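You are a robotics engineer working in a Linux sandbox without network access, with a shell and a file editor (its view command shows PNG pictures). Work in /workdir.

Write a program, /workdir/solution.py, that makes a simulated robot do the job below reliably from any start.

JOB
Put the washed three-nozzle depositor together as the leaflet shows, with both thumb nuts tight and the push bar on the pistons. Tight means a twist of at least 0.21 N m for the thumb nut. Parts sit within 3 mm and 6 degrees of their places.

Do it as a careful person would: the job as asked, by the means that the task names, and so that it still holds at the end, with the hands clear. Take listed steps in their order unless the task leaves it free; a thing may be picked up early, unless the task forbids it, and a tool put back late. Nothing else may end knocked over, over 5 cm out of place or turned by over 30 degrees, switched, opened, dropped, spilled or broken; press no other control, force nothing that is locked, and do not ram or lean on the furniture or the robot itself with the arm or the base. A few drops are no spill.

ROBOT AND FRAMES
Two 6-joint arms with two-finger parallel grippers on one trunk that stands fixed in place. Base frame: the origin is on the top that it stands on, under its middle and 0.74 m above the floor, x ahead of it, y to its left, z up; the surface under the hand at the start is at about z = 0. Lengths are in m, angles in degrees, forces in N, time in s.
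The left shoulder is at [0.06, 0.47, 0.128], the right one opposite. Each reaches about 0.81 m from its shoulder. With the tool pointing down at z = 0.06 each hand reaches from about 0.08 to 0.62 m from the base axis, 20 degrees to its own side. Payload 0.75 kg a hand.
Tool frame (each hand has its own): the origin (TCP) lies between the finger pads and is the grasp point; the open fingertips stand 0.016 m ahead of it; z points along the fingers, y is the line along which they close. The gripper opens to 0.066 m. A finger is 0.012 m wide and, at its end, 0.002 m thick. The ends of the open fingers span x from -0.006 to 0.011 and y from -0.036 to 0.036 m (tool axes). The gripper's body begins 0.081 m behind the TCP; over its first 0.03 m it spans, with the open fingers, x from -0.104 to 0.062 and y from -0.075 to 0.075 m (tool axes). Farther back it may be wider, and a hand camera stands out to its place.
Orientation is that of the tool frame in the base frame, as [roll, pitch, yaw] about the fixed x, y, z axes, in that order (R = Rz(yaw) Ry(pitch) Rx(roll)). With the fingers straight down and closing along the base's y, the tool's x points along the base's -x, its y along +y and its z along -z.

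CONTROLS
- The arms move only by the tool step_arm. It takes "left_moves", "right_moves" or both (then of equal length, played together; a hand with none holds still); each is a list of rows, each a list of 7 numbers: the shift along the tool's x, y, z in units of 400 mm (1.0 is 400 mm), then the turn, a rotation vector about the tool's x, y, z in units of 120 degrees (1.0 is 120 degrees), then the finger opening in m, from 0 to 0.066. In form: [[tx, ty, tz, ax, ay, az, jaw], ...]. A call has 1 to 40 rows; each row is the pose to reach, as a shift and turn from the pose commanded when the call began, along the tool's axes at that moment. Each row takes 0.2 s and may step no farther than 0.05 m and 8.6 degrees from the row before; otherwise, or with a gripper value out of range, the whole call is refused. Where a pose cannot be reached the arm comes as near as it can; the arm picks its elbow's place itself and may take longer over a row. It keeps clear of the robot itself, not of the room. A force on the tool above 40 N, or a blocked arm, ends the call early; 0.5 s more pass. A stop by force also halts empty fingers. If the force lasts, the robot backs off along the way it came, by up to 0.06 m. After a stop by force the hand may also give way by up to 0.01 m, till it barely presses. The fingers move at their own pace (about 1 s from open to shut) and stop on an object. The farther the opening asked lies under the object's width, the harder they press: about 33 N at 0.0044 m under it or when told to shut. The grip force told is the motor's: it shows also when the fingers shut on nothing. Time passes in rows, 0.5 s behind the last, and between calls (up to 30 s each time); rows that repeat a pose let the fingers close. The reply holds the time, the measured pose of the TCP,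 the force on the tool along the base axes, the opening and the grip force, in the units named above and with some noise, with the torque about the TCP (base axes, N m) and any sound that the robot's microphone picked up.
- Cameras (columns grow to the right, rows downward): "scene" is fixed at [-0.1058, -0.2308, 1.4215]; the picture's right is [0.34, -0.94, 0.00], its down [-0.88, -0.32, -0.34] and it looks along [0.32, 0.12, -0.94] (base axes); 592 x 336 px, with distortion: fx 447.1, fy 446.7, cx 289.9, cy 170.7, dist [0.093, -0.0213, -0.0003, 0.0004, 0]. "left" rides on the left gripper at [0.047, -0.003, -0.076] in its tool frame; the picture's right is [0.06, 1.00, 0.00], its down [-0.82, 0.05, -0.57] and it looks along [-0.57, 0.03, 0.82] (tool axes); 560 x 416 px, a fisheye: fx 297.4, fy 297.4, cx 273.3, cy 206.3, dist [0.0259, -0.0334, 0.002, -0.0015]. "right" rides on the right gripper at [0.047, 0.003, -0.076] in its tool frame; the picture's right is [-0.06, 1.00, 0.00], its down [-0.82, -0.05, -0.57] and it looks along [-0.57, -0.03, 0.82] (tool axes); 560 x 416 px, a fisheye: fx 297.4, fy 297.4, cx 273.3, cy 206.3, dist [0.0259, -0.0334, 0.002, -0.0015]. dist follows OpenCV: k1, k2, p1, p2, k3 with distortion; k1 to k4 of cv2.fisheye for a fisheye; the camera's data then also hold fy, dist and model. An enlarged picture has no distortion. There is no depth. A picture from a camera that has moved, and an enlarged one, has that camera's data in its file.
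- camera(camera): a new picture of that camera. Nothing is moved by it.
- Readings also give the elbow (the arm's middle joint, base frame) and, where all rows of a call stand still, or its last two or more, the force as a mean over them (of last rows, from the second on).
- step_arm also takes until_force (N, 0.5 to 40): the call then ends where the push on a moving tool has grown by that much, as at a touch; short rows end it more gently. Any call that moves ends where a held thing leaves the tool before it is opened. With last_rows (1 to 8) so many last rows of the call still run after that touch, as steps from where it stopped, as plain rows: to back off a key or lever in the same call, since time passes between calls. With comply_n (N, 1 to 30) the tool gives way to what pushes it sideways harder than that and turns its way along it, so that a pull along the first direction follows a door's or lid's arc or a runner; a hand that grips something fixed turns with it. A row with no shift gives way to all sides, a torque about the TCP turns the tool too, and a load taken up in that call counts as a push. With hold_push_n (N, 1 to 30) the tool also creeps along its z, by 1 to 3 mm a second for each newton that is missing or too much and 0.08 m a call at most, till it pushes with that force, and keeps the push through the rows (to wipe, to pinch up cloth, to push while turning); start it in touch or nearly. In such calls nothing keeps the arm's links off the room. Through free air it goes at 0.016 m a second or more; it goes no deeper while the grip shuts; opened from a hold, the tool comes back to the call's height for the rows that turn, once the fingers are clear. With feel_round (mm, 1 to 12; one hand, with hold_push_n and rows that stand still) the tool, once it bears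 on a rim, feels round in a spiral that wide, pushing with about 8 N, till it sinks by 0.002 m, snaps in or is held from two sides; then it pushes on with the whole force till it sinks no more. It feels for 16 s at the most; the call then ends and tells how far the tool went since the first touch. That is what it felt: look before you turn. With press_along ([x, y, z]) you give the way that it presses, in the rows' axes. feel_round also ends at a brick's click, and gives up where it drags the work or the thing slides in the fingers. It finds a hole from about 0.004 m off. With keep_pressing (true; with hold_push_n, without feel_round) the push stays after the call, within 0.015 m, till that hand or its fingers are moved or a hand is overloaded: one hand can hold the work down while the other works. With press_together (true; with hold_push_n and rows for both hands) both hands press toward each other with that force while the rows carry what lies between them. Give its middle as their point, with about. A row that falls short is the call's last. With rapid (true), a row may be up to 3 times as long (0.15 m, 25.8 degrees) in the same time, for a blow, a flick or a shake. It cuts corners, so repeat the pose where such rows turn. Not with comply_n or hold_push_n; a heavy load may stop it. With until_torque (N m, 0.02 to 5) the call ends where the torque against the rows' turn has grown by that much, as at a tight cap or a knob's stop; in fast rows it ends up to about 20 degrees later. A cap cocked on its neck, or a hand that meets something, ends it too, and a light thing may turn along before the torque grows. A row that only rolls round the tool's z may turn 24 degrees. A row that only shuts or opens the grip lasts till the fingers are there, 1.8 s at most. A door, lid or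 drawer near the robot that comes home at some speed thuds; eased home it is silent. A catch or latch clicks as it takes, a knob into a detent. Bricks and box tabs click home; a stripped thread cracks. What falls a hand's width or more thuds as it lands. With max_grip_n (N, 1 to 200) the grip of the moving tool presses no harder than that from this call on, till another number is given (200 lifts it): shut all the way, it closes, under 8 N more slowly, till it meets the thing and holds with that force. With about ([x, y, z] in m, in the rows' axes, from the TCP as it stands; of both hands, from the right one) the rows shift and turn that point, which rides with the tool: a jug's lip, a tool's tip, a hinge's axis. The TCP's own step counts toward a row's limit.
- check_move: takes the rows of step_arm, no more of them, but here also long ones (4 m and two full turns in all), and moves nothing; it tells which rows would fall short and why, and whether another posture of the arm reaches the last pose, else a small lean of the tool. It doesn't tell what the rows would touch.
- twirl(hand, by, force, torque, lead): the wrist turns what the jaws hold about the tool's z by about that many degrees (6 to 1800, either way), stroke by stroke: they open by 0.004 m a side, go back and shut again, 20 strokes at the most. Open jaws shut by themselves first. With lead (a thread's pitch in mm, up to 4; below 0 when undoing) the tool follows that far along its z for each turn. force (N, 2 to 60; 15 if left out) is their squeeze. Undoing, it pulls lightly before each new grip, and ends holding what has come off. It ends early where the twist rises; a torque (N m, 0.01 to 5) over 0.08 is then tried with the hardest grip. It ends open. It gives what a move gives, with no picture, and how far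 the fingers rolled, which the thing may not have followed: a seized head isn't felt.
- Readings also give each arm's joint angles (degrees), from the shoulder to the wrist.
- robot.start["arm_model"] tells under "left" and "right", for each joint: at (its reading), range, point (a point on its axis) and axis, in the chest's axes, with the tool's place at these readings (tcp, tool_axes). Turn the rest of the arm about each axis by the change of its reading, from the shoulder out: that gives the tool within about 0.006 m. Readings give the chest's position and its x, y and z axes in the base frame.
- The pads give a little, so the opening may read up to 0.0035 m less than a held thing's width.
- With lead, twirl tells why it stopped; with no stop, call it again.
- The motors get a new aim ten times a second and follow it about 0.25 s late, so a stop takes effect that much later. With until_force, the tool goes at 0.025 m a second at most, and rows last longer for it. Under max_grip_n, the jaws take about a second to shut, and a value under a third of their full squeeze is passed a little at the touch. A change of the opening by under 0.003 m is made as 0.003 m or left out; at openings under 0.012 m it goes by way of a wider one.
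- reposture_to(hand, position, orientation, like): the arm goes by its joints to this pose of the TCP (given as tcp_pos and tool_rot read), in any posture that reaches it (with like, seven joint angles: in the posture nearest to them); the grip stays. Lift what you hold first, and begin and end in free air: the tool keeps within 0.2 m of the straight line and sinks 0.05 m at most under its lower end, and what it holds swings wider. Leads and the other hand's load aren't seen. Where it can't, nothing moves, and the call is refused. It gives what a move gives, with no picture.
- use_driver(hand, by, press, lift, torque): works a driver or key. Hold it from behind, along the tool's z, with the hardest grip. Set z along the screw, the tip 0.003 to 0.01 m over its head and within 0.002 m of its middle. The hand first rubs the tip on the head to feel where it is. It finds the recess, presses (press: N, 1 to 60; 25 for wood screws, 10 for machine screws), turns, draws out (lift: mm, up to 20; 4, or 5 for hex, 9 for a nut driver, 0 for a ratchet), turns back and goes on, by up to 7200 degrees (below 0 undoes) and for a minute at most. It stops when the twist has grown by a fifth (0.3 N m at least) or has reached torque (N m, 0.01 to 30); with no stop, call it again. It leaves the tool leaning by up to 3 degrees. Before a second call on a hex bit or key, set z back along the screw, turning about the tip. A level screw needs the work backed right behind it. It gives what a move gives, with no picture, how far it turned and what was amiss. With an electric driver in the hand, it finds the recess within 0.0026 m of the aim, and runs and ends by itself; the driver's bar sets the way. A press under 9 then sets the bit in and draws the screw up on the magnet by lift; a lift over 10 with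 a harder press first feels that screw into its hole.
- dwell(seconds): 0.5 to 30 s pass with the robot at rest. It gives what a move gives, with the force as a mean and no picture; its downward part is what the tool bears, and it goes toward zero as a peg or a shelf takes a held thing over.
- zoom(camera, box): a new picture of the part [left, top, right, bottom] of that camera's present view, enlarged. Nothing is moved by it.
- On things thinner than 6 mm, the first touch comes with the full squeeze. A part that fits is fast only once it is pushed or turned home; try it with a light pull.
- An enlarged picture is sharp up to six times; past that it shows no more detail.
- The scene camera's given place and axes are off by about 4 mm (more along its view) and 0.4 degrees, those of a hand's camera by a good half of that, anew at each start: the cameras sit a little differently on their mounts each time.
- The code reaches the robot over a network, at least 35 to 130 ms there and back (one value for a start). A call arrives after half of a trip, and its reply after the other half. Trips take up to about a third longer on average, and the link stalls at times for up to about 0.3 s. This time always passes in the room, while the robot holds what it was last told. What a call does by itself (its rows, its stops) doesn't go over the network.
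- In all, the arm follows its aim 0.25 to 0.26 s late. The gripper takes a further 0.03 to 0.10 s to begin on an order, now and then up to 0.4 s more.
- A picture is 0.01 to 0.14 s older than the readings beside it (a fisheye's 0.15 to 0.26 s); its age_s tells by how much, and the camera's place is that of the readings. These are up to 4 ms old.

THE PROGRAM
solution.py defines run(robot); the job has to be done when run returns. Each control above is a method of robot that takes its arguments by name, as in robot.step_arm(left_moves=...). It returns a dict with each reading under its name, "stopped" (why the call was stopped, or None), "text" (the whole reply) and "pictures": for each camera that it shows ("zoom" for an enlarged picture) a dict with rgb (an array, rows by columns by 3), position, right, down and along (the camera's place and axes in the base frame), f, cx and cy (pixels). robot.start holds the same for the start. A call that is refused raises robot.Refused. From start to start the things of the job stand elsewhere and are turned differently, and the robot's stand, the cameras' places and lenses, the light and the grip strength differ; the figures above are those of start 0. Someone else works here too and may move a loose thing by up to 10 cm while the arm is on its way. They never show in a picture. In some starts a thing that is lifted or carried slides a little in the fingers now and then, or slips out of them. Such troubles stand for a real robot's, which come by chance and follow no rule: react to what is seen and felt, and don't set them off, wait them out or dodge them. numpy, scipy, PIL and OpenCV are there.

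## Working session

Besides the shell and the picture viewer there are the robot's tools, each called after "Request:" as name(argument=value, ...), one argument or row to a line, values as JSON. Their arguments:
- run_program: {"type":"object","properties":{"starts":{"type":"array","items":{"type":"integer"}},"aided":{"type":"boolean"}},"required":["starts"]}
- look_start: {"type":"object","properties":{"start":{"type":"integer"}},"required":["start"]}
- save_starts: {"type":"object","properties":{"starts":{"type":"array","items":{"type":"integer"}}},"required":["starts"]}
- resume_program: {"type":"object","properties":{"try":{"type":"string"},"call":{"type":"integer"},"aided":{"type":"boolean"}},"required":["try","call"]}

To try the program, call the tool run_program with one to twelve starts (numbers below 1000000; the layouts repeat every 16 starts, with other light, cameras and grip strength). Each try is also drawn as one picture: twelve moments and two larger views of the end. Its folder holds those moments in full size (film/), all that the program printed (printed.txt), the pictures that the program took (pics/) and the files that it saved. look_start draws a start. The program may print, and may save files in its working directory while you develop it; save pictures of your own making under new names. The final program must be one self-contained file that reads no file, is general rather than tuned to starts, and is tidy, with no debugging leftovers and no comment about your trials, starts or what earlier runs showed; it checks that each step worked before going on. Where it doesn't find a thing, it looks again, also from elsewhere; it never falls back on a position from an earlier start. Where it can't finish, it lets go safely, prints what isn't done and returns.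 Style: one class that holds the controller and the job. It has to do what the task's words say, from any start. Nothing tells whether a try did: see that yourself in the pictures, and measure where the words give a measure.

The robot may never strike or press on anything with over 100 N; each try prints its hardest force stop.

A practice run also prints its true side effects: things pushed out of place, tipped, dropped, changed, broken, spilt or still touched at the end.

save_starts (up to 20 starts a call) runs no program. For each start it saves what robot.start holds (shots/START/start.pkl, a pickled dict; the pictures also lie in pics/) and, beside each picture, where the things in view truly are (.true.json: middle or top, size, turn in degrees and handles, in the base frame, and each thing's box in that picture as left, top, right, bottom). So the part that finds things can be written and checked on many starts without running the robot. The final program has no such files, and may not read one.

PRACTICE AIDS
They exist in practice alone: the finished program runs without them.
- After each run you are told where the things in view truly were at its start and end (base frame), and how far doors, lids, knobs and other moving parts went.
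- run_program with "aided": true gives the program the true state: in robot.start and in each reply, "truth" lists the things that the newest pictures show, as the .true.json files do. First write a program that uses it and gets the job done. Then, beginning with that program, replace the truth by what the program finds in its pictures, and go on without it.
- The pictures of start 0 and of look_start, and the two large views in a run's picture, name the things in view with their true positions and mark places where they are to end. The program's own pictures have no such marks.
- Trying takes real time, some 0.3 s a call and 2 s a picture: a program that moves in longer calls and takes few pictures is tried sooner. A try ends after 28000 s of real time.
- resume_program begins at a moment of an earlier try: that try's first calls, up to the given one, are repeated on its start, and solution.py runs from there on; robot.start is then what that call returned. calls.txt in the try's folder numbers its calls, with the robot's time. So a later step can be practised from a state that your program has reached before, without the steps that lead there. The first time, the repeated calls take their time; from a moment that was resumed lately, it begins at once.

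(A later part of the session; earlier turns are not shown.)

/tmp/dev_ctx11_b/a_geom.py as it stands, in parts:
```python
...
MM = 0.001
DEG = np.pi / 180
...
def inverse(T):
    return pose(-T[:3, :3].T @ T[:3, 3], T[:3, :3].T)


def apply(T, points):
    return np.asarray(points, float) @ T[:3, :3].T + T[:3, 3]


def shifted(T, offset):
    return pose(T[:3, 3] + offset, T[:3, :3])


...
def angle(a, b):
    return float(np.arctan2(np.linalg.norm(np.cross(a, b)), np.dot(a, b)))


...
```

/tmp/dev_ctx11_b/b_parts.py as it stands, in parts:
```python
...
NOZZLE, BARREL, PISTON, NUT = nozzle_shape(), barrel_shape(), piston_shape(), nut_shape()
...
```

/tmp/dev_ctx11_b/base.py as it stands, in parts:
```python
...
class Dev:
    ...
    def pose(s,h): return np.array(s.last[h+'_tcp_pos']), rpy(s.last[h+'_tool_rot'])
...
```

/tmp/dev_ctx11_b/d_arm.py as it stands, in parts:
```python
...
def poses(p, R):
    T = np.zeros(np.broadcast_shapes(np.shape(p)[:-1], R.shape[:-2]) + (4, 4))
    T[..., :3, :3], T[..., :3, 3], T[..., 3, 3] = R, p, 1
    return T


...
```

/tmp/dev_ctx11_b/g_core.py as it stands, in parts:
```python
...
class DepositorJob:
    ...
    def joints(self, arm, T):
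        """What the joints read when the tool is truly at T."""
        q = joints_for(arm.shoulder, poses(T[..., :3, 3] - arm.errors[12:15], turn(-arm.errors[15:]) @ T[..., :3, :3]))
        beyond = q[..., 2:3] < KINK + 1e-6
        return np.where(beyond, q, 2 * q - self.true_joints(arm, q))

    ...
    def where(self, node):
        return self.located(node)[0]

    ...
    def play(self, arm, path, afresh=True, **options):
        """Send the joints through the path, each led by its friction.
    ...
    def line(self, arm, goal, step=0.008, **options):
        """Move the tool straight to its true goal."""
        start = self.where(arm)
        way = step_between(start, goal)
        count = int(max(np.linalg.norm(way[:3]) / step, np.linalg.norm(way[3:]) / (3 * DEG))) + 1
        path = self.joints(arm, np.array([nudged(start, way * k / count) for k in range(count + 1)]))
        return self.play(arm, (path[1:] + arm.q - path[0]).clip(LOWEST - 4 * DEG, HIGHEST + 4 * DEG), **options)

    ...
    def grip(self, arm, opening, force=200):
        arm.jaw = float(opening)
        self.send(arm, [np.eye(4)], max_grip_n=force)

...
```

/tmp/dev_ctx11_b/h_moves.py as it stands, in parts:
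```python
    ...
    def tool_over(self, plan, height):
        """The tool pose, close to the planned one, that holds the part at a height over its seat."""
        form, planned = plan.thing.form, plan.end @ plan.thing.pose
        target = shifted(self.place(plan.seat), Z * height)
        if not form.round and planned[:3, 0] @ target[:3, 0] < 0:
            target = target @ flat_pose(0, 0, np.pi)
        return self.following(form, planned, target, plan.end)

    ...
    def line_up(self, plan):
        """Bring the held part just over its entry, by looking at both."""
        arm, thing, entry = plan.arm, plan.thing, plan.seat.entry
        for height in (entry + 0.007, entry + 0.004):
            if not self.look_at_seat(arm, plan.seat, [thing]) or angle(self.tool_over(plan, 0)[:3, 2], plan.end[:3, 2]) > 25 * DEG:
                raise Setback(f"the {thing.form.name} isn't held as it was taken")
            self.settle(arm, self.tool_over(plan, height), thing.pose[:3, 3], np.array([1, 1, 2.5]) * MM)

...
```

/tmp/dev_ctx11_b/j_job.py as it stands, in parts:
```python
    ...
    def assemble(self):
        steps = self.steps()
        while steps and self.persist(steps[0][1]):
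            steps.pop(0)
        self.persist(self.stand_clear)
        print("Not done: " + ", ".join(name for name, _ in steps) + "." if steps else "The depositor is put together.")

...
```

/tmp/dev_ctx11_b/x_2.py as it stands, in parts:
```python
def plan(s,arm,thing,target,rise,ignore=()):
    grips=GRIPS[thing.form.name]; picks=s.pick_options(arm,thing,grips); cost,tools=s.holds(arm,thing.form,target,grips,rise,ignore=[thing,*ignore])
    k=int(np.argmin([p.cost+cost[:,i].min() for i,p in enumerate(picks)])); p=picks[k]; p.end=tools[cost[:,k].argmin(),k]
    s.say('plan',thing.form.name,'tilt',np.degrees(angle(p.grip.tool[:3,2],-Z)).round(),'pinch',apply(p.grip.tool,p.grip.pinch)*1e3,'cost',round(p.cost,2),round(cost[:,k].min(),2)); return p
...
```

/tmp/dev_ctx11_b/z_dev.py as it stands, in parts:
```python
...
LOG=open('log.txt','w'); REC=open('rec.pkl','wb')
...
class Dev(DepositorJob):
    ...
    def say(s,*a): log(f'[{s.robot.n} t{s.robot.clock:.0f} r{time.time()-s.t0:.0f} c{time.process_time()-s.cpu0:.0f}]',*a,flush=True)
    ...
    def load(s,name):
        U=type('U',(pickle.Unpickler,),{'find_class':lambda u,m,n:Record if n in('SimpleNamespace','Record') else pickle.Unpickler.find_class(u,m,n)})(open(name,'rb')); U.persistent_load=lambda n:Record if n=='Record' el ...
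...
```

```bash
cd /workdir && cat dev/ins.py | head -40; cat lg.sh; python3 - <<'E'
import pickle,glob
f=sorted(glob.glob('runs/047_start62/v/*.pkl'))[-12]
d=pickle.load(open(f,'rb'));print(f,d.keys())
for t in d['truth'][:4]: print(t)
E
grep -n "lowered\|PICK piston\|saved step1[12]" runs/047_start6[2-9]/log.txt | awk '/step11/{p=1} /step12/{p=0} p' | sed 's/(.*) \[/[/' | cut -c1-150 | head -90
```

```text
# python3 dev/ins.py GLOB : per part, grip tilt and the heights at which each lowering ended (f = feel)
import sys,glob,re,collections
out=collections.defaultdict(list)
for r in sorted(glob.glob('/workdir/runs/'+sys.argv[1])):
    for blk in re.split(r'(?=PICK )',open(r+'/log.txt').read())[1:]:
        h=blk.split('\n')[0]; m=re.match(r'PICK (.*?) (left|right) tilt (-?\d+)',h)
        ev=re.findall(r'lowered (-?[\d.]+)|\] step_arm.*first touch: \[.*?, (-?[\d.]+)\]|(SEAT False)',blk)
        if 'TABLE' in h or not ev: continue
        out[m[1]].append((r.split('start')[1],m[3],' '.join('%.0f'%float(a) if a else 'f%.0f'%(float(b)*-1e3) if b else 'X' for a,b,c in ev)))
for k,v in out.items():
    print(k,len(v),'plain:',collections.Counter(e for _,_,e in v if ' ' not in e).most_common(),'|','; '.join(f'{s}/{t}: {e}' for s,t,e in v if ' ' in e))
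#!/bin/bash
# lg.sh RUN from to [v]: short log between two call numbers
awk -v a=${2:-0} -v b=${3:-99999} '{ if (match($0,/^ *\[[0-9]+[] ]/)) {m=substr($0,RSTART,RLENGTH); gsub(/[^0-9]/,"",m); n=m+0} if ($1=="view") n=$2+0; if (n>=a && n<=b) print }' /workdir/runs/$1*/log.txt | ( [ -n "$4" ] && cat || grep -v '^  view' ) | sed 's/true \[/T[/; s/  */ /g; s/ r[0-9]* c[0-9]*\]/]/; s/; the commanded pose is now the measured one//' | grep -v "^ \['" | cut -c1-${W:-260}
runs/047_start62/v/0914.pkl dict_keys(['position', 'right', 'down', 'along', 'f', 'cx', 'cy', 'age_s', 'n', 'hand', 'items', 'cam', 'truth', 'q', 'errors', 'opening', 'tool', 'mount', 'held', 'jpg'])
{'name': 'depositor frame', 'centre': [0.269, 0.047, 0.086], 'size': [0.232, 0.14, 0.171], 'yaw': -142.0, 'tilt': 0, 'foot_top_z': [0.0, 0.171]}
{'name': 'depositor nozzle', 'centre': [0.225, 0.012, 0.054], 'size': [0.03, 0.03, 0.044], 'yaw': -65.0, 'tilt': 0, 'foot_top_z': [0.032, 0.076]}
{'name': 'depositor barrel', 'centre': [0.314, 0.082, 0.102], 'size': [0.04, 0.04, 0.08], 'yaw': 143.0, 'tilt': 180, 'foot_top_z': [0.062, 0.142]}
{'name': 'depositor piston', 'centre': [0.269, 0.046, 0.142], 'size': [0.03, 0.03, 0.132], 'yaw': -42.0, 'tilt': 0, 'foot_top_z': [0.076, 0.208]}
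runs/047_start62/log.txt:204:tw -151 0.15 0.10; tw -150 0.38 0.35; tw -149 0.58 0.48; [670 t865 r1373 c56] saved step11.pkl
runs/047_start62/log.txt:205:[670 t865 r1375 c58] PICK piston left tilt -45 z 104 cost 0.58 from [ 339.16 -132.95    8.11] 0 to [316.02  78.49  76.2 ]
runs/047_start62/log.txt:211:[708 t907 r1438 c58] lowered -0.5 elbow 114
runs/047_start62/log.txt:213:[712 t911 r1444 c60] PICK piston right tilt -30 z 104 cost 0.29 from [ 447.44 -130.82    7.83] 0 to [270.65  44.02  76.18
runs/047_start62/log.txt:225:[742 t978 r1521 c73] lowered 24.8 elbow 91
runs/047_start62/log.txt:267:[847 t1159 r1708 c122] PICK piston left tilt -15 z 104 cost 0.19 from [350.4  -18.91  -0.07] 0 to [270.25  43.15  76.16] 
runs/047_start62/log.txt:274:[877 t1194 r1751 c123] lowered 63.2 elbow 64
runs/047_start62/log.txt:276:[879 t1207 r1800 c123] lowered -1.1 elbow 78
runs/047_start62/log.txt:280:[886 t1215 r1811 c124] PICK piston left tilt -15 z 104 cost 0.12 from [270.82  41.84  76.78] 1 to [270.72  42.47  76.16] 
runs/047_start62/log.txt:284:[895 t1230 r1837 c124] lowered -0.3 elbow 78
runs/047_start62/log.txt:286:[899 t1234 r1845 c125] PICK piston right tilt -15 z 104 cost 0.27 from [ 444.7  -212.65    7.66] 0 to [226.13   8.31  76.
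runs/047_start62/log.txt:293:[930 t1269 r1884 c126] lowered 63.6 elbow 60
runs/047_start62/log.txt:296:[932 t1281 r1930 c126] lowered -0.3 elbow 73
runs/047_start63/log.txt:239:tw -158 0.31 0.29; tw -158 0.24 0.24; tw -157 0.45 0.40; [671 t946 r1392 c81] saved step11.pkl
runs/047_start63/log.txt:240:[671 t946 r1394 c83] PICK piston right tilt -30 z 104 cost 0.27 from [ 444.83 -231.1     8.03] 0 to [183.27  62.97  76.22
runs/047_start63/log.txt:246:[710 t989 r1469 c84] lowered 0.1 elbow 82
runs/047_start63/log.txt:248:[714 t993 r1475 c85] PICK piston right tilt 45 z 96 cost 1.04 from [ 421.23 -398.54   17.34] 95 to [212.74  12.11  76.18]
runs/047_start63/log.txt:255:[751 t1040 r1552 c86] lowered 1.6 elbow 105
runs/047_start63/log.txt:257:[755 t1044 r1558 c87] PICK piston right tilt 45 z 96 cost 1.07 from [ 362.11 -393.87   17.26] 95 to [243.69 -34.09  76.13
runs/047_start63/log.txt:264:[793 t1090 r1630 c88] lowered 0.4 elbow 97
runs/047_start64/log.txt:206:tw -78 0.11 0.15; tw -78 0.35 0.31; tw -76 0.39 0.38; [678 t927 r1428 c67] saved step11.pkl
runs/047_start64/log.txt:207:[678 t927 r1430 c69] PICK piston right tilt 45 z 104 cost 0.61 from [ 437.09 -294.94    8.09] 0 to [305.14  63.89  76.2 ]
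runs/047_start64/log.txt:213:[713 t971 r1489 c70] lowered 65.4 elbow 67
runs/047_start64/log.txt:216:[715 t987 r1548 c70] lowered -2.1 elbow 78
runs/047_start64/log.txt:218:[719 t991 r1554 c71] PICK piston right tilt 45 z 96 cost 1.60 from [ 376.22 -394.24   17.41] 95 to [253.36  42.86  76.11]
runs/047_start64/log.txt:225:[760 t1040 r1629 c72] lowered 1.3 elbow 83
runs/047_start64/log.txt:227:[764 t1044 r1643 c81] PICK piston right tilt 90 z 36 cost 6.68 from [ 455.71 -155.75   17.46] 95 to [  34.3  -100.     17
runs/047_start64/log.txt:242:[804 t1140 r1738 c91] lowered -2.2 elbow 111
runs/047_start64/log.txt:249:[816 t1156 r1762 c102] PICK piston right tilt -60 z 36 cost 4.57 from [ 491.76 -448.5    16.45] 97 to [300. -50.   0.] TA
runs/047_start64/log.txt:254:[833 t1192 r1795 c102] lowered -0.8 elbow 75
runs/047_start64/log.txt:255:[837 t1197 r1800 c104] PICK piston left tilt -15 z 104 cost 0.20 from [300.06 -49.78  -0.33] 0 to [201.6   18.77  76.09] 
runs/047_start64/log.txt:263:[875 t1245 r1878 c105] lowered -3.4 elbow 80
runs/047_start65/log.txt:214:tw -158 0.28 0.23; tw -158 0.21 0.19; tw -157 0.44 0.39; [662 t910 r1427 c75] saved step11.pkl
runs/047_start65/log.txt:215:[662 t910 r1429 c77] PICK piston right tilt -30 z 104 cost 0.59 from [ 449.2  -376.65    7.99] 0 to [240.85  78.52  76.01
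runs/047_start65/log.txt:221:[690 t946 r1474 c78] lowered 62.6 elbow 55
runs/047_start65/log.txt:224:[699 t959 r1519 c78] lowered -0.6 elbow 68
runs/047_start65/log.txt:226:[703 t963 r1525 c79] PICK piston right tilt -30 z 104 cost 0.27 from [ 421.44 -216.99    7.94] 0 to [238.82  23.74  75.99
runs/047_start65/log.txt:233:[743 t1004 r1599 c80] lowered 0.1 elbow 86
runs/047_start65/log.txt:235:[747 t1008 r1619 c95] PICK piston left tilt 75 z 96 cost 2.91 from [ 379.29 -117.37   17.59] 95 to [236.29 -31.9   75.96]
runs/047_start65/log.txt:242:[788 t1072 r1704 c96] lowered -0.3 elbow 60
runs/047_start66/log.txt:197:tw -147 0.27 0.20; tw -147 0.24 0.28; tw -146 0.61 0.53; [613 t828 r1216 c66] saved step11.pkl
runs/047_start66/log.txt:198:[613 t828 r1217 c67] PICK piston right tilt -30 z 104 cost 0.41 from [ 433.56 -133.56    7.51] 0 to [233.86  73.56  76.09
runs/047_start66/log.txt:204:[638 t861 r1254 c68] lowered 64.0 elbow 60
runs/047_start66/log.txt:206:[640 t870 r1286 c68] lowered -0.9 elbow 74
runs/047_start66/log.txt:210:[647 t880 r1298 c70] PICK piston right tilt -30 z 104 cost 0.27 from [ 434.27 -363.42    7.86] 0 to [242.87  17.65  76.05
runs/047_start66/log.txt:217:[687 t924 r1375 c71] lowered 0.7 elbow 88
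runs/047_start66/log.txt:219:[691 t928 r1381 c72] PICK piston right tilt 45 z 96 cost 1.33 from [ 379.07 -399.76   17.29] 95 to [252.42 -37.17  76.01]
runs/047_start66/log.txt:226:[730 t974 r1460 c73] lowered 0.3 elbow 108
runs/047_start67/log.txt:205:tw -159 0.14 0.13; tw -159 0.35 0.35; tw -158 0.49 0.48; [638 t890 r1278 c69] saved step11.pkl
runs/047_start67/log.txt:206:[638 t890 r1280 c71] PICK piston right tilt -30 z 104 cost 0.32 from [ 447.15 -237.49    7.93] 0 to [178.33  75.86  75.97
runs/047_start67/log.txt:212:[681 t939 r1359 c72] lowered 0.6 elbow 74
runs/047_start67/log.txt:214:[685 t943 r1366 c73] PICK piston right tilt -30 z 104 cost 0.28 from [ 425.13 -361.81    8.06] 0 to [200.37  24.47  75.97
runs/047_start67/log.txt:221:[726 t987 r1440 c74] lowered 0.9 elbow 88
runs/047_start67/log.txt:223:[730 t991 r1446 c75] PICK piston right tilt 45 z 96 cost 1.03 from [ 354.3  -390.33   17.41] 95 to [222.3  -26.88  75.96]
runs/047_start67/log.txt:230:[768 t1036 r1528 c76] lowered 0.6 elbow 104
runs/047_start68/log.txt:200:tw -159 0.14 0.09; tw -159 0.37 0.37; [642 t813 r1265 c60] saved step11.pkl
runs/047_start68/log.txt:201:[642 t813 r1266 c61] PICK piston right tilt 45 z 104 cost 0.58 from [ 373.19 -372.09    8.  ] 0 to [324.58  63.64  76.2 ]
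runs/047_start68/log.txt:207:[680 t857 r1336 c62] lowered 0.9 elbow 76
runs/047_start68/log.txt:210:[684 t861 r1344 c63] PICK piston right tilt -30 z 104 cost 0.29 from [ 464.88 -133.95   -0.46] 0 to [271.18  46.63  76.11
runs/047_start68/log.txt:217:[721 t900 r1413 c64] lowered 0.1 elbow 75
runs/047_start68/log.txt:219:[725 t904 r1422 c65] PICK piston right tilt -30 z 104 cost 0.27 from [ 463.63 -216.71    0.08] 0 to [218.6   26.08  76.02
runs/047_start68/log.txt:226:[764 t943 r1493 c66] lowered 0.6 elbow 87
runs/047_start69/log.txt:244:tw -158 0.23 0.21; tw -158 0.21 0.23; tw -157 0.46 0.39; [724 t988 r1455 c110] saved step11.pkl
runs/047_start69/log.txt:245:[724 t988 r1456 c112] PICK piston right tilt -30 z 104 cost 0.28 from [ 354.15 -138.05    7.73] 0 to [167.66  65.81  76.0
runs/047_start69/log.txt:251:[769 t1035 r1533 c113] lowered 0.7 elbow 78
runs/047_start69/log.txt:253:[773 t1040 r1544 c114] PICK piston right tilt -15 z 104 cost 0.25 from [ 411.1  -350.18   -0.04] 0 to [193.72  16.45  76.
runs/047_start69/log.txt:260:[813 t1082 r1613 c115] lowered 0.6 elbow 74
runs/047_start69/log.txt:262:[817 t1085 r1618 c116] PICK piston right tilt -15 z 104 cost 0.08 from [ 349.97 -370.71    8.07] 0 to [220.1  -32.24  75.
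runs/047_start69/log.txt:269:[862 t1129 r1694 c117] lowered 0.8 elbow 85
```

```bash
cd /workdir && for a in "62 268 297" "64 208 216" "65 216 224" "66 199 206"; do set -- $a; echo "== $1"; sed -n "$2,$3p" runs/047_start$1/log.txt | grep -v "SEAT\|picked" | sed 's/ r[0-9]* c[0-9]*\]/]/' | cut -c1-420; done
```

```text
== 62
  view 851 left f797 piston d:0.72(0.9,0.1) piston:0.72(0.4,0.1)
[858 t1179] LACK 0.14 16 piston
  view 860 left f715 piston d:0.79(0.1,0.0) frame:0.68(1.1,0.1) clamp pl:0.71(1.0,0.2)
  view 863 left f422 barrel d:0.89(0.9,0.1) piston d:0.62(1.6,0.2) frame:0.67(0.8,0.1) clamp pl:0.63(1.1,0.2) piston:0.71(0.4,0.3)
  view 869 left f423 barrel d:0.86(0.1,0.0) piston d:0.49(0.4,0.1) frame:0.68(0.5,0.1) clamp pl:0.66(0.3,0.1) piston:0.70(0.1,0.0)
(-0.4 -0.7 74.7|9) (-0.1 -0.1 73.0|8) (0.6 0.1 69.8|9) (1.1 0.2 69.1|8) (1.1 -0.8 63.9|6) (0.9 -1.2 63.6|11) (0.1 -1.8 63.2|22) [877 t1194] lowered 63.2 elbow 64
    ['the left tool went since the first touch: [-0.0059, 0.0001, -0.0641]']
(-2.2 -0.1 -1.1|0) [879 t1207] lowered -1.1 elbow 78
  view 883 left f627 piston d:0.75(1.1,0.1) frame:0.71(1.4,0.2) clamp pl:0.75(0.9,0.1) piston:0.84(0.5,1.1)
[886 t1215] PICK piston left tilt -15 z 104 cost 0.12 from [270.82  41.84  76.78] 1 to [270.72  42.47  76.16] 
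  view 886 left f858 frame:0.45(0.7,0.1) clamp pl:0.80(0.2,0.2) piston:0.83(1.0,1.4)
  view 889 left f825 piston d:0.72(0.8,0.1) frame:0.38(0.1,0.0) piston:0.84(0.7,0.2)
(-0.4 -0.3 -0.3|7) [895 t1230] lowered -0.3 elbow 78
[899 t1234] PICK piston right tilt -15 z 104 cost 0.27 from [ 444.7  -212.65    7.66] 0 to [226.13   8.31  76.06] 
  view 899 left f640 piston d:0.75(0.2,0.0) frame:0.72(0.4,0.0) clamp pl:0.76(0.8,0.1) piston:0.79(0.7,0.5)
  view 903 right f833 piston d:0.76(0.2,0.2) piston:0.70(0.3,0.2)
  view 914 right f730 frame:0.64(1.9,0.3) clamp pl:0.87(0.8,0.2)
  view 917 right f432 barrel d:0.71(1.1,0.1) frame:0.70(0.8,0.0) clamp pl:0.76(0.5,0.2) piston:0.69(0.4,0.1)
  view 920 right f426 barrel d:0.66(0.4,0.1) frame:0.74(0.5,0.1) clamp pl:0.80(0.4,0.1) piston:0.69(0.0,0.0)
(0.4 -1.4 73.3|9) (0.2 -0.4 71.2|9) (-0.9 1.3 65.9|9) (0.5 -0.2 64.7|5) (0.6 -0.1 64.3|11) (1.8 0.0 63.6|14) [930 t1269] lowered 63.6 elbow 60
  [931] step_arm: the right tool went since the first touch: [0.0, 0.0036, -0.0636] | stopped in row 3 (right hand): it sank and bears again, or is held from two sides; the commanded pose is now the measured one
    ['the right tool went since the first touch: [0.0, 0.0036, -0.0636]', 'stopped in row 3 (right hand): it sank and bears again, or is held from two sides; the commanded pose is now the measured one']
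(0.5 0.5 -0.3|8) [932 t1281] lowered -0.3 elbow 73
== 64
  view 681 right f865 piston d:0.63(1.5,0.2) piston:0.65(1.4,0.2)
  view 693 right f1022 clamp pl:0.78(2.7,0.3)
  view 696 right f657 barrel d:0.74(3.0,0.4) frame:0.94(2.4,0.3) clamp pl:0.65(1.4,0.4) piston:0.78(0.7,0.3)
  view 702 right f650 barrel d:0.76(0.4,0.1) frame:0.95(2.2,0.2) clamp pl:0.53(2.0,0.3) piston:0.80(0.1,0.0)
(-1.3 -0.6 75.2|7) (-0.5 1.1 73.0|7) (-1.0 0.7 73.0|8) (-0.8 -0.6 67.7|8) (-1.5 -2.8 66.4|15) (-0.7 -1.0 66.3|12) (-1.0 2.3 66.0|1) (-1.6 -1.5 65.4|19) [713 t971] lowered 65.4 elbow 67
  [714] step_arm: the right tool went since the first touch: [-0.0017, 0.0038, -0.0669] | stopped in row 3 (right hand): it sank and bears again, or is held from two sides; the commanded pose is now the measured one
    ['the right tool went since the first touch: [-0.0017, 0.0038, -0.0669]', 'stopped in row 3 (right hand): it sank and bears again, or is held from two sides; the commanded pose is now the measured one']
(-1.8 -1.8 -2.1|2) [715 t987] lowered -2.1 elbow 78
== 65
  view 665 right f647 piston d:0.78(1.5,0.2) piston:0.77(2.5,0.2)
  view 673 right f514 barrel d:0.70(2.9,0.4) frame:0.44(1.0,0.3) clamp pl:0.78(0.9,0.5)
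  view 676 right f292 barrel d:0.67(0.2,0.0) frame:0.59(0.3,0.1) clamp pl:0.79(0.4,0.2) piston:0.68(0.7,0.4)
  view 681 right f296 barrel d:0.68(0.1,0.0) frame:0.60(0.3,0.1) clamp pl:0.80(0.3,0.2) piston:0.67(0.2,0.1)
(0.6 0.1 73.0|11) (-0.0 1.3 69.4|10) (-0.4 -0.1 66.0|9) (0.0 -0.3 64.6|0) (0.8 1.4 63.8|8) (0.6 1.1 63.2|6) (-1.2 1.3 62.6|11) [690 t946] lowered 62.6 elbow 55
  [691] step_arm: the right tool went since the first touch: [0.0009, 0.0019, -0.0338] | stopped in row 3 (right hand): it sank and bears again, or is held from two sides; the commanded pose is now the measured one
    ['the right tool went since the first touch: [0.0009, 0.0019, -0.0338]', 'stopped in row 3 (right hand): it sank and bears again, or is held from two sides; the commanded pose is now the measured one']
(-2.8 1.5 21.7|9) (-0.5 1.2 14.6|11) (0.5 0.6 11.7|11) (0.6 0.8 9.5|11) (0.8 0.7 5.7|13) (0.6 0.3 2.9|12) (-1.0 0.9 -0.4|16) (-2.4 1.3 -0.6|19) [699 t959] lowered -0.6 elbow 68
== 66
  view 616 right f673 piston d:0.76(1.1,0.3) piston:0.72(0.8,0.1)
  view 624 right f537 barrel d:0.74(1.7,0.2) frame:0.47(0.8,0.1) clamp pl:0.71(0.5,0.1)
  view 627 right f307 barrel d:0.70(0.3,0.0) frame:0.62(0.2,0.0) clamp pl:0.73(0.4,0.0) piston:0.68(0.6,0.4)
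  view 630 right f315 barrel d:0.70(0.2,0.0) frame:0.60(0.1,0.0) clamp pl:0.73(0.2,0.1) piston:0.70(0.1,0.1)
(-0.0 -0.3 73.5|8) (-0.1 -0.6 73.5|1) (-0.1 -0.3 69.0|7) (0.4 0.9 64.5|7) (0.2 0.8 64.2|9) (-0.2 0.8 64.1|11) (-0.1 0.8 64.0|-2) [638 t861] lowered 64.0 elbow 60
    ['the right tool went since the first touch: [-0.0013, 0.0007, -0.0646]']
(1.5 1.0 -0.9|14) [640 t870] lowered -0.9 elbow 74
```

```bash
cd /workdir && cp -r dev /tmp/dev_ctx12_a && cat dev/x_all.py && cat dev/sub.py && cat > dev/x_pis.py <<'E'
def descend(s,plan,bias,floor=0.055):
    arm,entry=plan.arm,plan.seat.entry
    stalls,sliding,height=0,np.inf,s.height(plan)
    while stalls<3 and height>floor:
        if s.line(arm,shifted(s.tool_over(plan,height-3.5*MM),bias),afresh=False): break
        stalls,height=(stalls+1)*(height-s.height(plan)<0.8*MM),s.height(plan)
        sliding=min(sliding,arm.force[2])
        if stalls and arm.force[2]>max(sliding,4)+8: break
    return height
def hop(s,plan,bias):
    arm=plan.arm; a0=s.rng.uniform(0,6.3)
    for k in range(7):
        stuck=s.height(plan)
        off=bias+(1.2+0.2*k)*MM*np.array([np.cos(a0+2.4*k),np.sin(a0+2.4*k),0])
        LOG.write('^')
        s.line(arm,shifted(s.tool_over(plan,stuck+4*MM),off))
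        if descend(s,plan,off)<0.058: return k+1
def wiggle(s,plan,bias):
    arm=plan.arm
    for k in range(3):
        here=s.where(arm); r=(2+k)*MM
        a=np.linspace(0,4*np.pi,17); rad=r*np.minimum(1,np.minimum(a,a[::-1])/1.5)
        path=s.joints(arm,poses(here[:3,3]+np.column_stack([rad*np.cos(a),rad*np.sin(a),0*a]),here[:3,:3]))
        s.play(arm,path[1:]+arm.q-path[0],afresh=False)
        LOG.write('~%.1f|%d '%(s.height(plan)*1e3,arm.force[2]))
        if s.where(arm)[2,3]<here[2,3]-2.5*MM and descend(s,plan,bias)<0.058: return k+1
def feel(s,plan,bias):
    s.feel(plan.arm)
    if s.height(plan)<0.058: return 1
def trials(s,plan):
    arm,thing,seat=plan.arm,plan.thing,plan.seat
    for k in range(5):
        a=s.rng.uniform(0,6.3); size=(0,1,1.5,2,2.5)[k]; bias=size*MM*np.array([np.cos(a),np.sin(a),0])
        before=thing.pose.copy()
        s.line_up(plan); pivot=angle(before[:3,2],thing.pose[:3,2])/DEG; slid=(apply(inverse(thing.pose),thing.grip.pinch)-apply(inverse(before),thing.grip.pinch))*1e3
        s.tracing=plan; h=descend(s,plan,bias); how=n=None; t0=s.robot.clock
        if h>0.058:
            s.turn=getattr(s,'turn',int(s.rng.integers(2)))+1
            how=(hop,wiggle)[s.turn%2]; n=how(s,plan,bias)
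            if n is None and how is wiggle: n=('then hop',hop(s,plan,bias))
        s.tracing=None
        s.say('\nTRIAL',arm.name,'tilt %.0f elbow %.0f bias %.1f'%(plan.grip.tilt/DEG,arm.q[2]/DEG,size),'pivoted before %.1f slid %.1f %.1f'%(pivot,slid[0],slid[2]),'h %.1f'%(h*1e3),how and how.__name__,n,'%.0f s'%(s.robot.clock-t0))
        for _ in range(3):
            if s.height(plan)<seat.entry+0.008: s.line(arm,s.tool_over(plan,seat.entry+0.015))
class Dev(Dev):
    def carry_over(s,plan):
        super().carry_over(plan)
        if plan.thing.form is PISTON and plan.seat.on_frame and not getattr(plan.seat,'done',0):
            plan.seat.done=1
            try: trials(s,plan)
            finally: s.tracing=None
def main(s): s.assemble()
E
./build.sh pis
```

```text
def main(s): s.assemble()
def sub(p,*pairs):
    p='/workdir/dev/'+p; s=open(p).read()
    for a,b in zip(pairs[::2],pairs[1::2]):
        if isinstance(a,tuple): i=s.index(a[0]); a=s[i:s.index(a[1],i)]
        assert s.count(a)==1,(p,a,s.count(a)); s=s.replace(a,b)
    open(p,'w').write(s)
```

Request:
run_program(
  starts=[72,73,76,62,64,65,66,71],
  aided=true,
)

```text
start 72: the program ran to its end; ended at 1323 s after 1145 calls; force stops 0; side effects: none; picture: runs/049_start72/film.png
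truly, at the start (base frame, m): depositor frame middle [0.339, 0.053, 0.086], turned -158.0 degrees; depositor nozzle middle [0.327, 0.347, 0.04], turned -89.0 degrees; depositor barrel middle [0.478, 0.451, 0.02], turned -173.0 degrees; depositor piston middle [0.34, -0.13, 0.074], turned -131.0 degrees; depositor nozzle middle [0.328, 0.285, 0.04], turned -89.0 degrees; depositor barrel middle [0.408, 0.287, 0.048], turned -89.0 degrees; depositor piston middle [0.412, -0.25, 0.074], turned -90.0 degrees; depositor nozzle middle [0.33, 0.224, 0.04], turned -89.0 degrees; depositor barrel middle [0.482, 0.234, 0.043], turned -96.0 degrees; depositor piston middle [0.446, -0.371, 0.074], turned -72.0 degrees; clamp plate middle [0.268, -0.25, 0.024], turned -90.0 degrees; push bar middle [0.344, -0.25, 0.027], turned -90.0 degrees; thumb nut middle [0.255, 0.393, 0.012], turned -161.0 degrees; thumb nut middle [0.272, 0.307, 0.017], turned -175.0 degrees; piston drainer middle [0.34, -0.25, 0.01], turned -90.0 degrees; depositor leaflet middle [0.587, 0.095, 0.133], turned -91.0 degrees
truly, at the end (base frame, m): depositor frame middle [0.28, 0.054, 0.086], turned -152.0 degrees; depositor nozzle middle [0.28, 0.054, 0.054], turned -149.0 degrees; depositor barrel middle [0.33, 0.08, 0.102], turned 115.0 degrees; depositor piston middle [0.331, 0.081, 0.142], turned -108.0 degrees; depositor nozzle middle [0.33, 0.08, 0.054], turned -149.0 degrees; depositor barrel middle [0.23, 0.027, 0.102], turned -177.0 degrees; depositor piston middle [0.231, 0.028, 0.142], turned -52.0 degrees; depositor nozzle middle [0.23, 0.028, 0.054], turned -60.0 degrees; depositor barrel middle [0.28, 0.053, 0.102], turned 160.0 degrees; depositor piston middle [0.28, 0.054, 0.142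], turned -7.0 degrees; clamp plate middle [0.28, 0.055, 0.146], turned 28.0 degrees; push bar middle [0.281, 0.055, 0.197], turned 28.0 degrees; thumb nut middle [0.37, 0.102, 0.158], turned -1.0 degrees; thumb nut middle [0.189, 0.007, 0.158], turned 137.0 degrees; barrel drainer middle [0.337, 0.288, 0.024], turned -88.0 degrees; piston drainer middle [0.34, -0.25, 0.01], turned -90.0 degrees
The depositor is put together.

start 73: the program ran to its end; ended at 1365 s after 1167 calls; force stops 0; side effects: none; picture: runs/049_start73/film.png
truly, at the start (base frame, m): depositor frame middle [0.235, 0.048, 0.086], turned 164.0 degrees; depositor nozzle middle [0.319, 0.373, 0.04], turned -92.0 degrees; depositor barrel middle [0.168, 0.346, 0.02], turned -95.0 degrees; depositor piston middle [0.536, -0.326, 0.011], turned 92.0 degrees; depositor nozzle middle [0.317, 0.311, 0.04], turned -92.0 degrees; depositor barrel middle [0.249, 0.41, 0.048], turned 100.0 degrees; depositor piston middle [0.408, -0.452, 0.011], turned -16.0 degrees; depositor nozzle middle [0.315, 0.25, 0.04], turned -92.0 degrees; depositor barrel middle [0.489, 0.223, 0.037], turned -153.0 degrees; depositor piston middle [0.411, -0.312, 0.074], turned -87.0 degrees; clamp plate middle [0.263, -0.248, 0.024], turned -87.0 degrees; push bar middle [0.339, -0.243, 0.027], turned -87.0 degrees; thumb nut middle [0.447, 0.29, 0.012], turned 105.0 degrees; thumb nut middle [0.227, 0.19, 0.009], turned 24.0 degrees; piston drainer middle [0.335, -0.243, 0.01], turned -87.0 degrees; depositor leaflet middle [0.604, 0.036, 0.133], turned -92.0 degrees
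truly, at the end (base frame, m): depositor frame middle [0.255, 0.051, 0.086], turned -160.0 degrees; depositor nozzle middle [0.202, 0.032, 0.054], turned -86.0 degrees; depositor barrel middle [0.307, 0.07, 0.102], turned -166.0 degrees; depositor piston middle [0.203, 0.031, 0.142], turned -92.0 degrees; depositor nozzle middle [0.256, 0.05, 0.054], turned -172.0 degrees; depositor barrel middle [0.202, 0.031, 0.102], turned -21.0 degrees; depositor piston middle [0.256, 0.05, 0.142], turned -37.0 degrees; depositor nozzle middle [0.308, 0.07, 0.054], turned 0.0 degrees; depositor barrel middle [0.256, 0.05, 0.102], turned 80.0 degrees; depositor piston middle [0.308, 0.069, 0.142], turned -120.0 degrees; clamp plate middle [0.255, 0.051, 0.146], turned 20.0 degrees; push bar middle [0.257, 0.049, 0.197], turned 19.0 degrees; thumb nut middle [0.351, 0.085, 0.158], turned -4.0 degrees; thumb nut middle [0.159, 0.016, 0.159], turned 100.0 degrees; barrel drainer middle [0.329, 0.311, 0.024], turned -92.0 degrees; piston drainer middle [0.335, -0.243, 0.01], turned -87.0 degrees
The depositor is put together.

start 76: the program ran to its end; ended at 1612 s after 1206 calls; force stops 7, the hardest at 40 N; side effects: none; picture: runs/049_start76/film.png
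truly, at the start (base frame, m): depositor frame middle [0.226, 0.046, 0.086], turned 173.0 degrees; depositor nozzle middle [0.33, 0.376, 0.04], turned -91.0 degrees; depositor barrel middle [0.41, 0.38, 0.048], turned -91.0 degrees; depositor piston middle [0.432, -0.038, 0.011], turned -176.0 degrees; depositor nozzle middle [0.328, 0.315, 0.04], turned -91.0 degrees; depositor barrel middle [0.435, 0.277, 0.048], turned 74.0 degrees; depositor piston middle [0.395, -0.455, 0.011], turned -9.0 degrees; depositor nozzle middle [0.327, 0.253, 0.04], turned -91.0 degrees; depositor barrel middle [0.454, 0.107, 0.04], turned 154.0 degrees; depositor piston middle [0.527, -0.317, 0.011], turned -100.0 degrees; clamp plate middle [0.274, -0.231, 0.024], turned -95.0 degrees; push bar middle [0.35, -0.237, 0.027], turned -95.0 degrees; thumb nut middle [0.219, 0.329, 0.011], turned 161.0 degrees; thumb nut middle [0.243, 0.242, 0.017], turned -3.0 degrees; barrel drainer middle [0.34, 0.314, 0.024], turned -91.0 degrees; depositor leaflet middle [0.609, -0.017, 0.133], turned -94.0 degrees
truly, at the end (base frame, m): depositor frame middle [0.252, 0.044, 0.086], turned -150.0 degrees; depositor nozzle middle [0.3, 0.072, 0.054], turned 163.0 degrees; depositor barrel middle [0.205, 0.016, 0.102], turned -84.0 degrees; depositor piston middle [0.252, 0.044, 0.142], turned -153.0 degrees; depositor nozzle middle [0.252, 0.045, 0.054], turned -164.0 degrees; depositor barrel middle [0.253, 0.045, 0.102], turned 107.0 degrees; depositor piston middle [0.3, 0.072, 0.142], turned -136.0 degrees; depositor nozzle middle [0.204, 0.016, 0.054], turned -93.0 degrees; depositor barrel middle [0.299, 0.072, 0.102], turned 109.0 degrees; depositor piston middle [0.205, 0.016,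 0.142], turned 87.0 degrees; clamp plate middle [0.251, 0.044, 0.146], turned 30.0 degrees; push bar middle [0.253, 0.044, 0.197], turned 30.0 degrees; thumb nut middle [0.34, 0.096, 0.158], turned -144.0 degrees; thumb nut middle [0.164, -0.007, 0.158], turned -50.0 degrees; barrel drainer middle [0.338, 0.316, 0.024], turned -92.0 degrees; piston drainer middle [0.346, -0.237, 0.01], turned -95.0 degrees
Setback: the piston slipped in the hand.
The depositor is put together.

start 62: the program ran to its end; ended at 1204 s after 1056 calls; force stops 0; side effects: none; picture: runs/049_start62/film.png
truly, at the start (base frame, m): depositor frame middle [0.287, 0.035, 0.086], turned -169.0 degrees; depositor nozzle middle [0.32, 0.367, 0.04], turned -88.0 degrees; depositor barrel middle [0.226, 0.456, 0.019], turned -171.0 degrees; depositor piston middle [0.447, -0.127, 0.074], turned -133.0 degrees; depositor nozzle middle [0.322, 0.306, 0.04], turned -88.0 degrees; depositor barrel middle [0.494, 0.31, 0.02], turned 87.0 degrees; depositor piston middle [0.447, -0.206, 0.074], turned -33.0 degrees; depositor nozzle middle [0.324, 0.244, 0.04], turned -88.0 degrees; depositor barrel middle [0.458, 0.145, 0.02], turned -173.0 degrees; depositor piston middle [0.34, -0.129, 0.074], turned -74.0 degrees; clamp plate middle [0.268, -0.25, 0.024], turned -90.0 degrees; push bar middle [0.344, -0.25, 0.027], turned -90.0 degrees; thumb nut middle [0.226, 0.314, 0.017], turned 160.0 degrees; thumb nut middle [0.257, 0.229, 0.017], turned -114.0 degrees; piston drainer middle [0.34, -0.25, 0.01], turned -90.0 degrees; barrel drainer middle [0.334, 0.306, 0.024], turned -88.0 degrees
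truly, at the end (base frame, m): depositor frame middle [0.272, 0.037, 0.086], turned -149.0 degrees; depositor nozzle middle [0.224, 0.008, 0.054], turned -71.0 degrees; depositor barrel middle [0.32, 0.065, 0.102], turned 152.0 degrees; depositor piston middle [0.272, 0.038, 0.142], turned -110.0 degrees; depositor nozzle middle [0.272, 0.037, 0.054], turned -161.0 degrees; depositor barrel middle [0.272, 0.037, 0.102], turned -178.0 degrees; depositor piston middle [0.224, 0.008, 0.142], turned -3.0 degrees; depositor nozzle middle [0.32, 0.065, 0.054], turned 1.0 degrees; depositor barrel middle [0.225, 0.008, 0.102], turned 46.0 degrees; depositor piston middle [0.32, 0.066, 0.142], turned -69.0 degrees; clamp plate middle [0.272, 0.038, 0.146], turned 31.0 degrees; push bar middle [0.273, 0.038, 0.197], turned 31.0 degrees; thumb nut middle [0.359, 0.09, 0.158], turned 135.0 degrees; thumb nut middle [0.184, -0.015, 0.158], turned -146.0 degrees; barrel drainer middle [0.333, 0.306, 0.024], turned -88.0 degrees; piston drainer middle [0.34, -0.25, 0.01], turned -90.0 degrees
The depositor is put together.

start 64: the program ran to its end; ended at 1536 s after 1216 calls; force stops 0; side effects: none; picture: runs/049_start64/film.png
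truly, at the start (base frame, m): depositor frame middle [0.243, 0.035, 0.086], turned 156.0 degrees; depositor nozzle middle [0.334, 0.367, 0.04], turned -87.0 degrees; depositor barrel middle [0.285, 0.257, 0.048], turned 100.0 degrees; depositor piston middle [0.382, -0.46, 0.011], turned 5.0 degrees; depositor nozzle middle [0.338, 0.306, 0.04], turned -87.0 degrees; depositor barrel middle [0.418, 0.311, 0.048], turned -87.0 degrees; depositor piston middle [0.441, -0.295, 0.074], turned 95.0 degrees; depositor nozzle middle [0.342, 0.244, 0.04], turned -87.0 degrees; depositor barrel middle [0.422, 0.244, 0.048], turned -87.0 degrees; depositor piston middle [0.525, -0.153, 0.011], turned 86.0 degrees; clamp plate middle [0.267, -0.25, 0.024], turned -88.0 degrees; push bar middle [0.343, -0.248, 0.027], turned -88.0 degrees; thumb nut middle [0.211, 0.362, 0.009], turned -14.0 degrees; thumb nut middle [0.247, 0.193, 0.012], turned -28.0 degrees; depositor leaflet middle [0.597, 0.069, 0.133], turned -89.0 degrees; piston drainer middle [0.339, -0.248, 0.01], turned -88.0 degrees
truly, at the end (base frame, m): depositor frame middle [0.265, 0.04, 0.086], turned -165.0 degrees; depositor nozzle middle [0.265, 0.04, 0.054], turned 167.0 degrees; depositor barrel middle [0.265, 0.04, 0.102], turned 122.0 degrees; depositor piston middle [0.265, 0.04, 0.142], turned 102.0 degrees; depositor nozzle middle [0.211, 0.025, 0.054], turned -86.0 degrees; depositor barrel middle [0.32, 0.053, 0.102], turned -70.0 degrees; depositor piston middle [0.32, 0.053, 0.142], turned 10.0 degrees; depositor nozzle middle [0.319, 0.053, 0.054], turned -86.0 degrees; depositor barrel middle [0.212, 0.024, 0.102], turned -65.0 degrees; depositor piston middle [0.212, 0.025, 0.142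], turned -108.0 degrees; clamp plate middle [0.265, 0.04, 0.146], turned 15.0 degrees; push bar middle [0.266, 0.04, 0.197], turned 15.0 degrees; thumb nut middle [0.166, 0.013, 0.158], turned 81.0 degrees; thumb nut middle [0.363, 0.066, 0.158], turned 138.0 degrees; barrel drainer middle [0.348, 0.308, 0.024], turned -87.0 degrees; piston drainer middle [0.339, -0.248, 0.01], turned -88.0 degrees
Setback: the piston isn't held as it was taken.
The depositor is put together.

start 65: the program ran to its end; ended at 1453 s after 1176 calls; force stops 0; side effects: none; picture: runs/049_start65/film.png
truly, at the start (base frame, m): depositor frame middle [0.242, 0.025, 0.086], turned -92.0 degrees; depositor nozzle middle [0.322, 0.354, 0.04], turned -87.0 degrees; depositor barrel middle [0.409, 0.463, 0.019], turned 1.0 degrees; depositor piston middle [0.375, -0.05, 0.011], turned 179.0 degrees; depositor nozzle middle [0.325, 0.292, 0.04], turned -87.0 degrees; depositor barrel middle [0.502, 0.258, 0.019], turned -89.0 degrees; depositor piston middle [0.423, -0.216, 0.074], turned 93.0 degrees; depositor nozzle middle [0.329, 0.231, 0.04], turned -87.0 degrees; depositor barrel middle [0.245, 0.212, 0.048], turned 126.0 degrees; depositor piston middle [0.451, -0.375, 0.074], turned 35.0 degrees; clamp plate middle [0.264, -0.276, 0.024], turned -84.0 degrees; push bar middle [0.34, -0.268, 0.027], turned -84.0 degrees; thumb nut middle [0.302, 0.413, 0.009], turned -69.0 degrees; thumb nut middle [0.385, 0.34, 0.017], turned 89.0 degrees; piston drainer middle [0.336, -0.268, 0.01], turned -84.0 degrees; barrel drainer middle [0.337, 0.293, 0.024], turned -87.0 degrees
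truly, at the end (base frame, m): depositor frame middle [0.242, 0.023, 0.086], turned -93.0 degrees; depositor nozzle middle [0.24, -0.034, 0.054], turned -30.0 degrees; depositor barrel middle [0.241, 0.022, 0.102], turned -3.0 degrees; depositor piston middle [0.24, -0.033, 0.142], turned 108.0 degrees; depositor nozzle middle [0.242, 0.022, 0.054], turned -119.0 degrees; depositor barrel middle [0.243, 0.078, 0.102], turned 58.0 degrees; depositor piston middle [0.241, 0.023, 0.142], turned 114.0 degrees; depositor nozzle middle [0.244, 0.078, 0.054], turned -104.0 degrees; depositor barrel middle [0.24, -0.034, 0.102], turned 127.0 degrees; depositor piston middle [0.244, 0.079, 0.143], turned 84.0 degrees; clamp plate middle [0.242, 0.023, 0.146], turned 88.0 degrees; push bar middle [0.242, 0.024, 0.198], turned -92.0 degrees; thumb nut middle [0.246, 0.125, 0.158], turned 113.0 degrees; thumb nut middle [0.237, -0.079, 0.158], turned -90.0 degrees; barrel drainer middle [0.335, 0.293, 0.024], turned -87.0 degrees; piston drainer middle [0.336, -0.268, 0.01], turned -84.0 degrees
The depositor is put together.

start 66: the program ran to its end; ended at 1342 s after 1118 calls; force stops 0; side effects: none; picture: runs/049_start66/film.png
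truly, at the start (base frame, m): depositor frame middle [0.253, 0.025, 0.086], turned -76.0 degrees; depositor nozzle middle [0.328, 0.362, 0.04], turned -90.0 degrees; depositor barrel middle [0.501, 0.367, 0.019], turned -91.0 degrees; depositor piston middle [0.439, -0.135, 0.074], turned -77.0 degrees; depositor nozzle middle [0.328, 0.3, 0.04], turned -90.0 degrees; depositor barrel middle [0.442, 0.292, 0.048], turned 24.0 degrees; depositor piston middle [0.383, -0.465, 0.011], turned -8.0 degrees; depositor nozzle middle [0.328, 0.239, 0.04], turned -90.0 degrees; depositor barrel middle [0.268, 0.202, 0.048], turned 59.0 degrees; depositor piston middle [0.439, -0.363, 0.074], turned -164.0 degrees; clamp plate middle [0.268, -0.25, 0.024], turned -90.0 degrees; push bar middle [0.344, -0.25, 0.027], turned -90.0 degrees; thumb nut middle [0.219, 0.334, 0.01], turned 109.0 degrees; thumb nut middle [0.449, 0.217, 0.017], turned -92.0 degrees; piston drainer middle [0.34, -0.25, 0.01], turned -90.0 degrees; depositor leaflet middle [0.611, 0.051, 0.133], turned -89.0 degrees
truly, at the end (base frame, m): depositor frame middle [0.25, 0.026, 0.086], turned -75.0 degrees; depositor nozzle middle [0.235, 0.08, 0.054], turned 120.0 degrees; depositor barrel middle [0.236, 0.08, 0.102], turned 90.0 degrees; depositor piston middle [0.25, 0.025, 0.142], turned -49.0 degrees; depositor nozzle middle [0.25, 0.026, 0.054], turned -71.0 degrees; depositor barrel middle [0.265, -0.028, 0.102], turned -14.0 degrees; depositor piston middle [0.265, -0.029, 0.142], turned -108.0 degrees; depositor nozzle middle [0.265, -0.028, 0.054], turned 0.0 degrees; depositor barrel middle [0.25, 0.026, 0.102], turned 59.0 degrees; depositor piston middle [0.236, 0.079, 0.142], turned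 -95.0 degrees; clamp plate middle [0.25, 0.026, 0.146], turned 105.0 degrees; push bar middle [0.25, 0.023, 0.197], turned -75.0 degrees; thumb nut middle [0.224, 0.125, 0.158], turned -115.0 degrees; thumb nut middle [0.276, -0.073, 0.158], turned 175.0 degrees; barrel drainer middle [0.339, 0.303, 0.024], turned -90.0 degrees; piston drainer middle [0.34, -0.25, 0.01], turned -90.0 degrees
The depositor is put together.

start 71: the program ran to its end; ended at 1385 s after 1193 calls; force stops 0; side effects: none; picture: runs/049_start71/film.png
truly, at the start (base frame, m): depositor frame middle [0.233, 0.014, 0.086], turned 6.0 degrees; depositor nozzle middle [0.328, 0.362, 0.04], turned -90.0 degrees; depositor barrel middle [0.265, 0.452, 0.019], turned 1.0 degrees; depositor piston middle [0.352, -0.375, 0.074], turned -16.0 degrees; depositor nozzle middle [0.328, 0.3, 0.04], turned -90.0 degrees; depositor barrel middle [0.408, 0.3, 0.048], turned -90.0 degrees; depositor piston middle [0.406, -0.15, 0.074], turned -91.0 degrees; depositor nozzle middle [0.328, 0.238, 0.04], turned -90.0 degrees; depositor barrel middle [0.497, 0.23, 0.02], turned 90.0 degrees; depositor piston middle [0.434, -0.316, 0.074], turned 178.0 degrees; clamp plate middle [0.267, -0.255, 0.024], turned -93.0 degrees; push bar middle [0.343, -0.259, 0.027], turned -93.0 degrees; thumb nut middle [0.445, 0.382, 0.017], turned -60.0 degrees; thumb nut middle [0.333, 0.191, 0.01], turned -42.0 degrees; depositor leaflet middle [0.602, -0.009, 0.133], turned -90.0 degrees; piston drainer middle [0.339, -0.259, 0.01], turned -93.0 degrees
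truly, at the end (base frame, m): depositor frame middle [0.243, 0.009, 0.086], turned 34.0 degrees; depositor nozzle middle [0.197, -0.022, 0.054], turned -99.0 degrees; depositor barrel middle [0.289, 0.04, 0.102], turned 94.0 degrees; depositor piston middle [0.197, -0.022, 0.142], turned 46.0 degrees; depositor nozzle middle [0.243, 0.01, 0.054], turned 177.0 degrees; depositor barrel middle [0.198, -0.023, 0.102], turned -35.0 degrees; depositor piston middle [0.289, 0.04, 0.142], turned -60.0 degrees; depositor nozzle middle [0.289, 0.041, 0.054], turned -92.0 degrees; depositor barrel middle [0.244, 0.009, 0.102], turned -84.0 degrees; depositor piston middle [0.244, 0.01, 0.142], turned -126.0 degrees; clamp plate middle [0.243, 0.008, 0.146], turned -146.0 degrees; push bar middle [0.244, 0.01, 0.197], turned 34.0 degrees; thumb nut middle [0.159, -0.049, 0.158], turned -129.0 degrees; thumb nut middle [0.328, 0.067, 0.158], turned -127.0 degrees; barrel drainer middle [0.33, 0.3, 0.024], turned -93.0 degrees; piston drainer middle [0.339, -0.259, 0.01], turned -93.0 degrees
Setback: the barrel isn't held as it was taken.
The depositor is put together.
```

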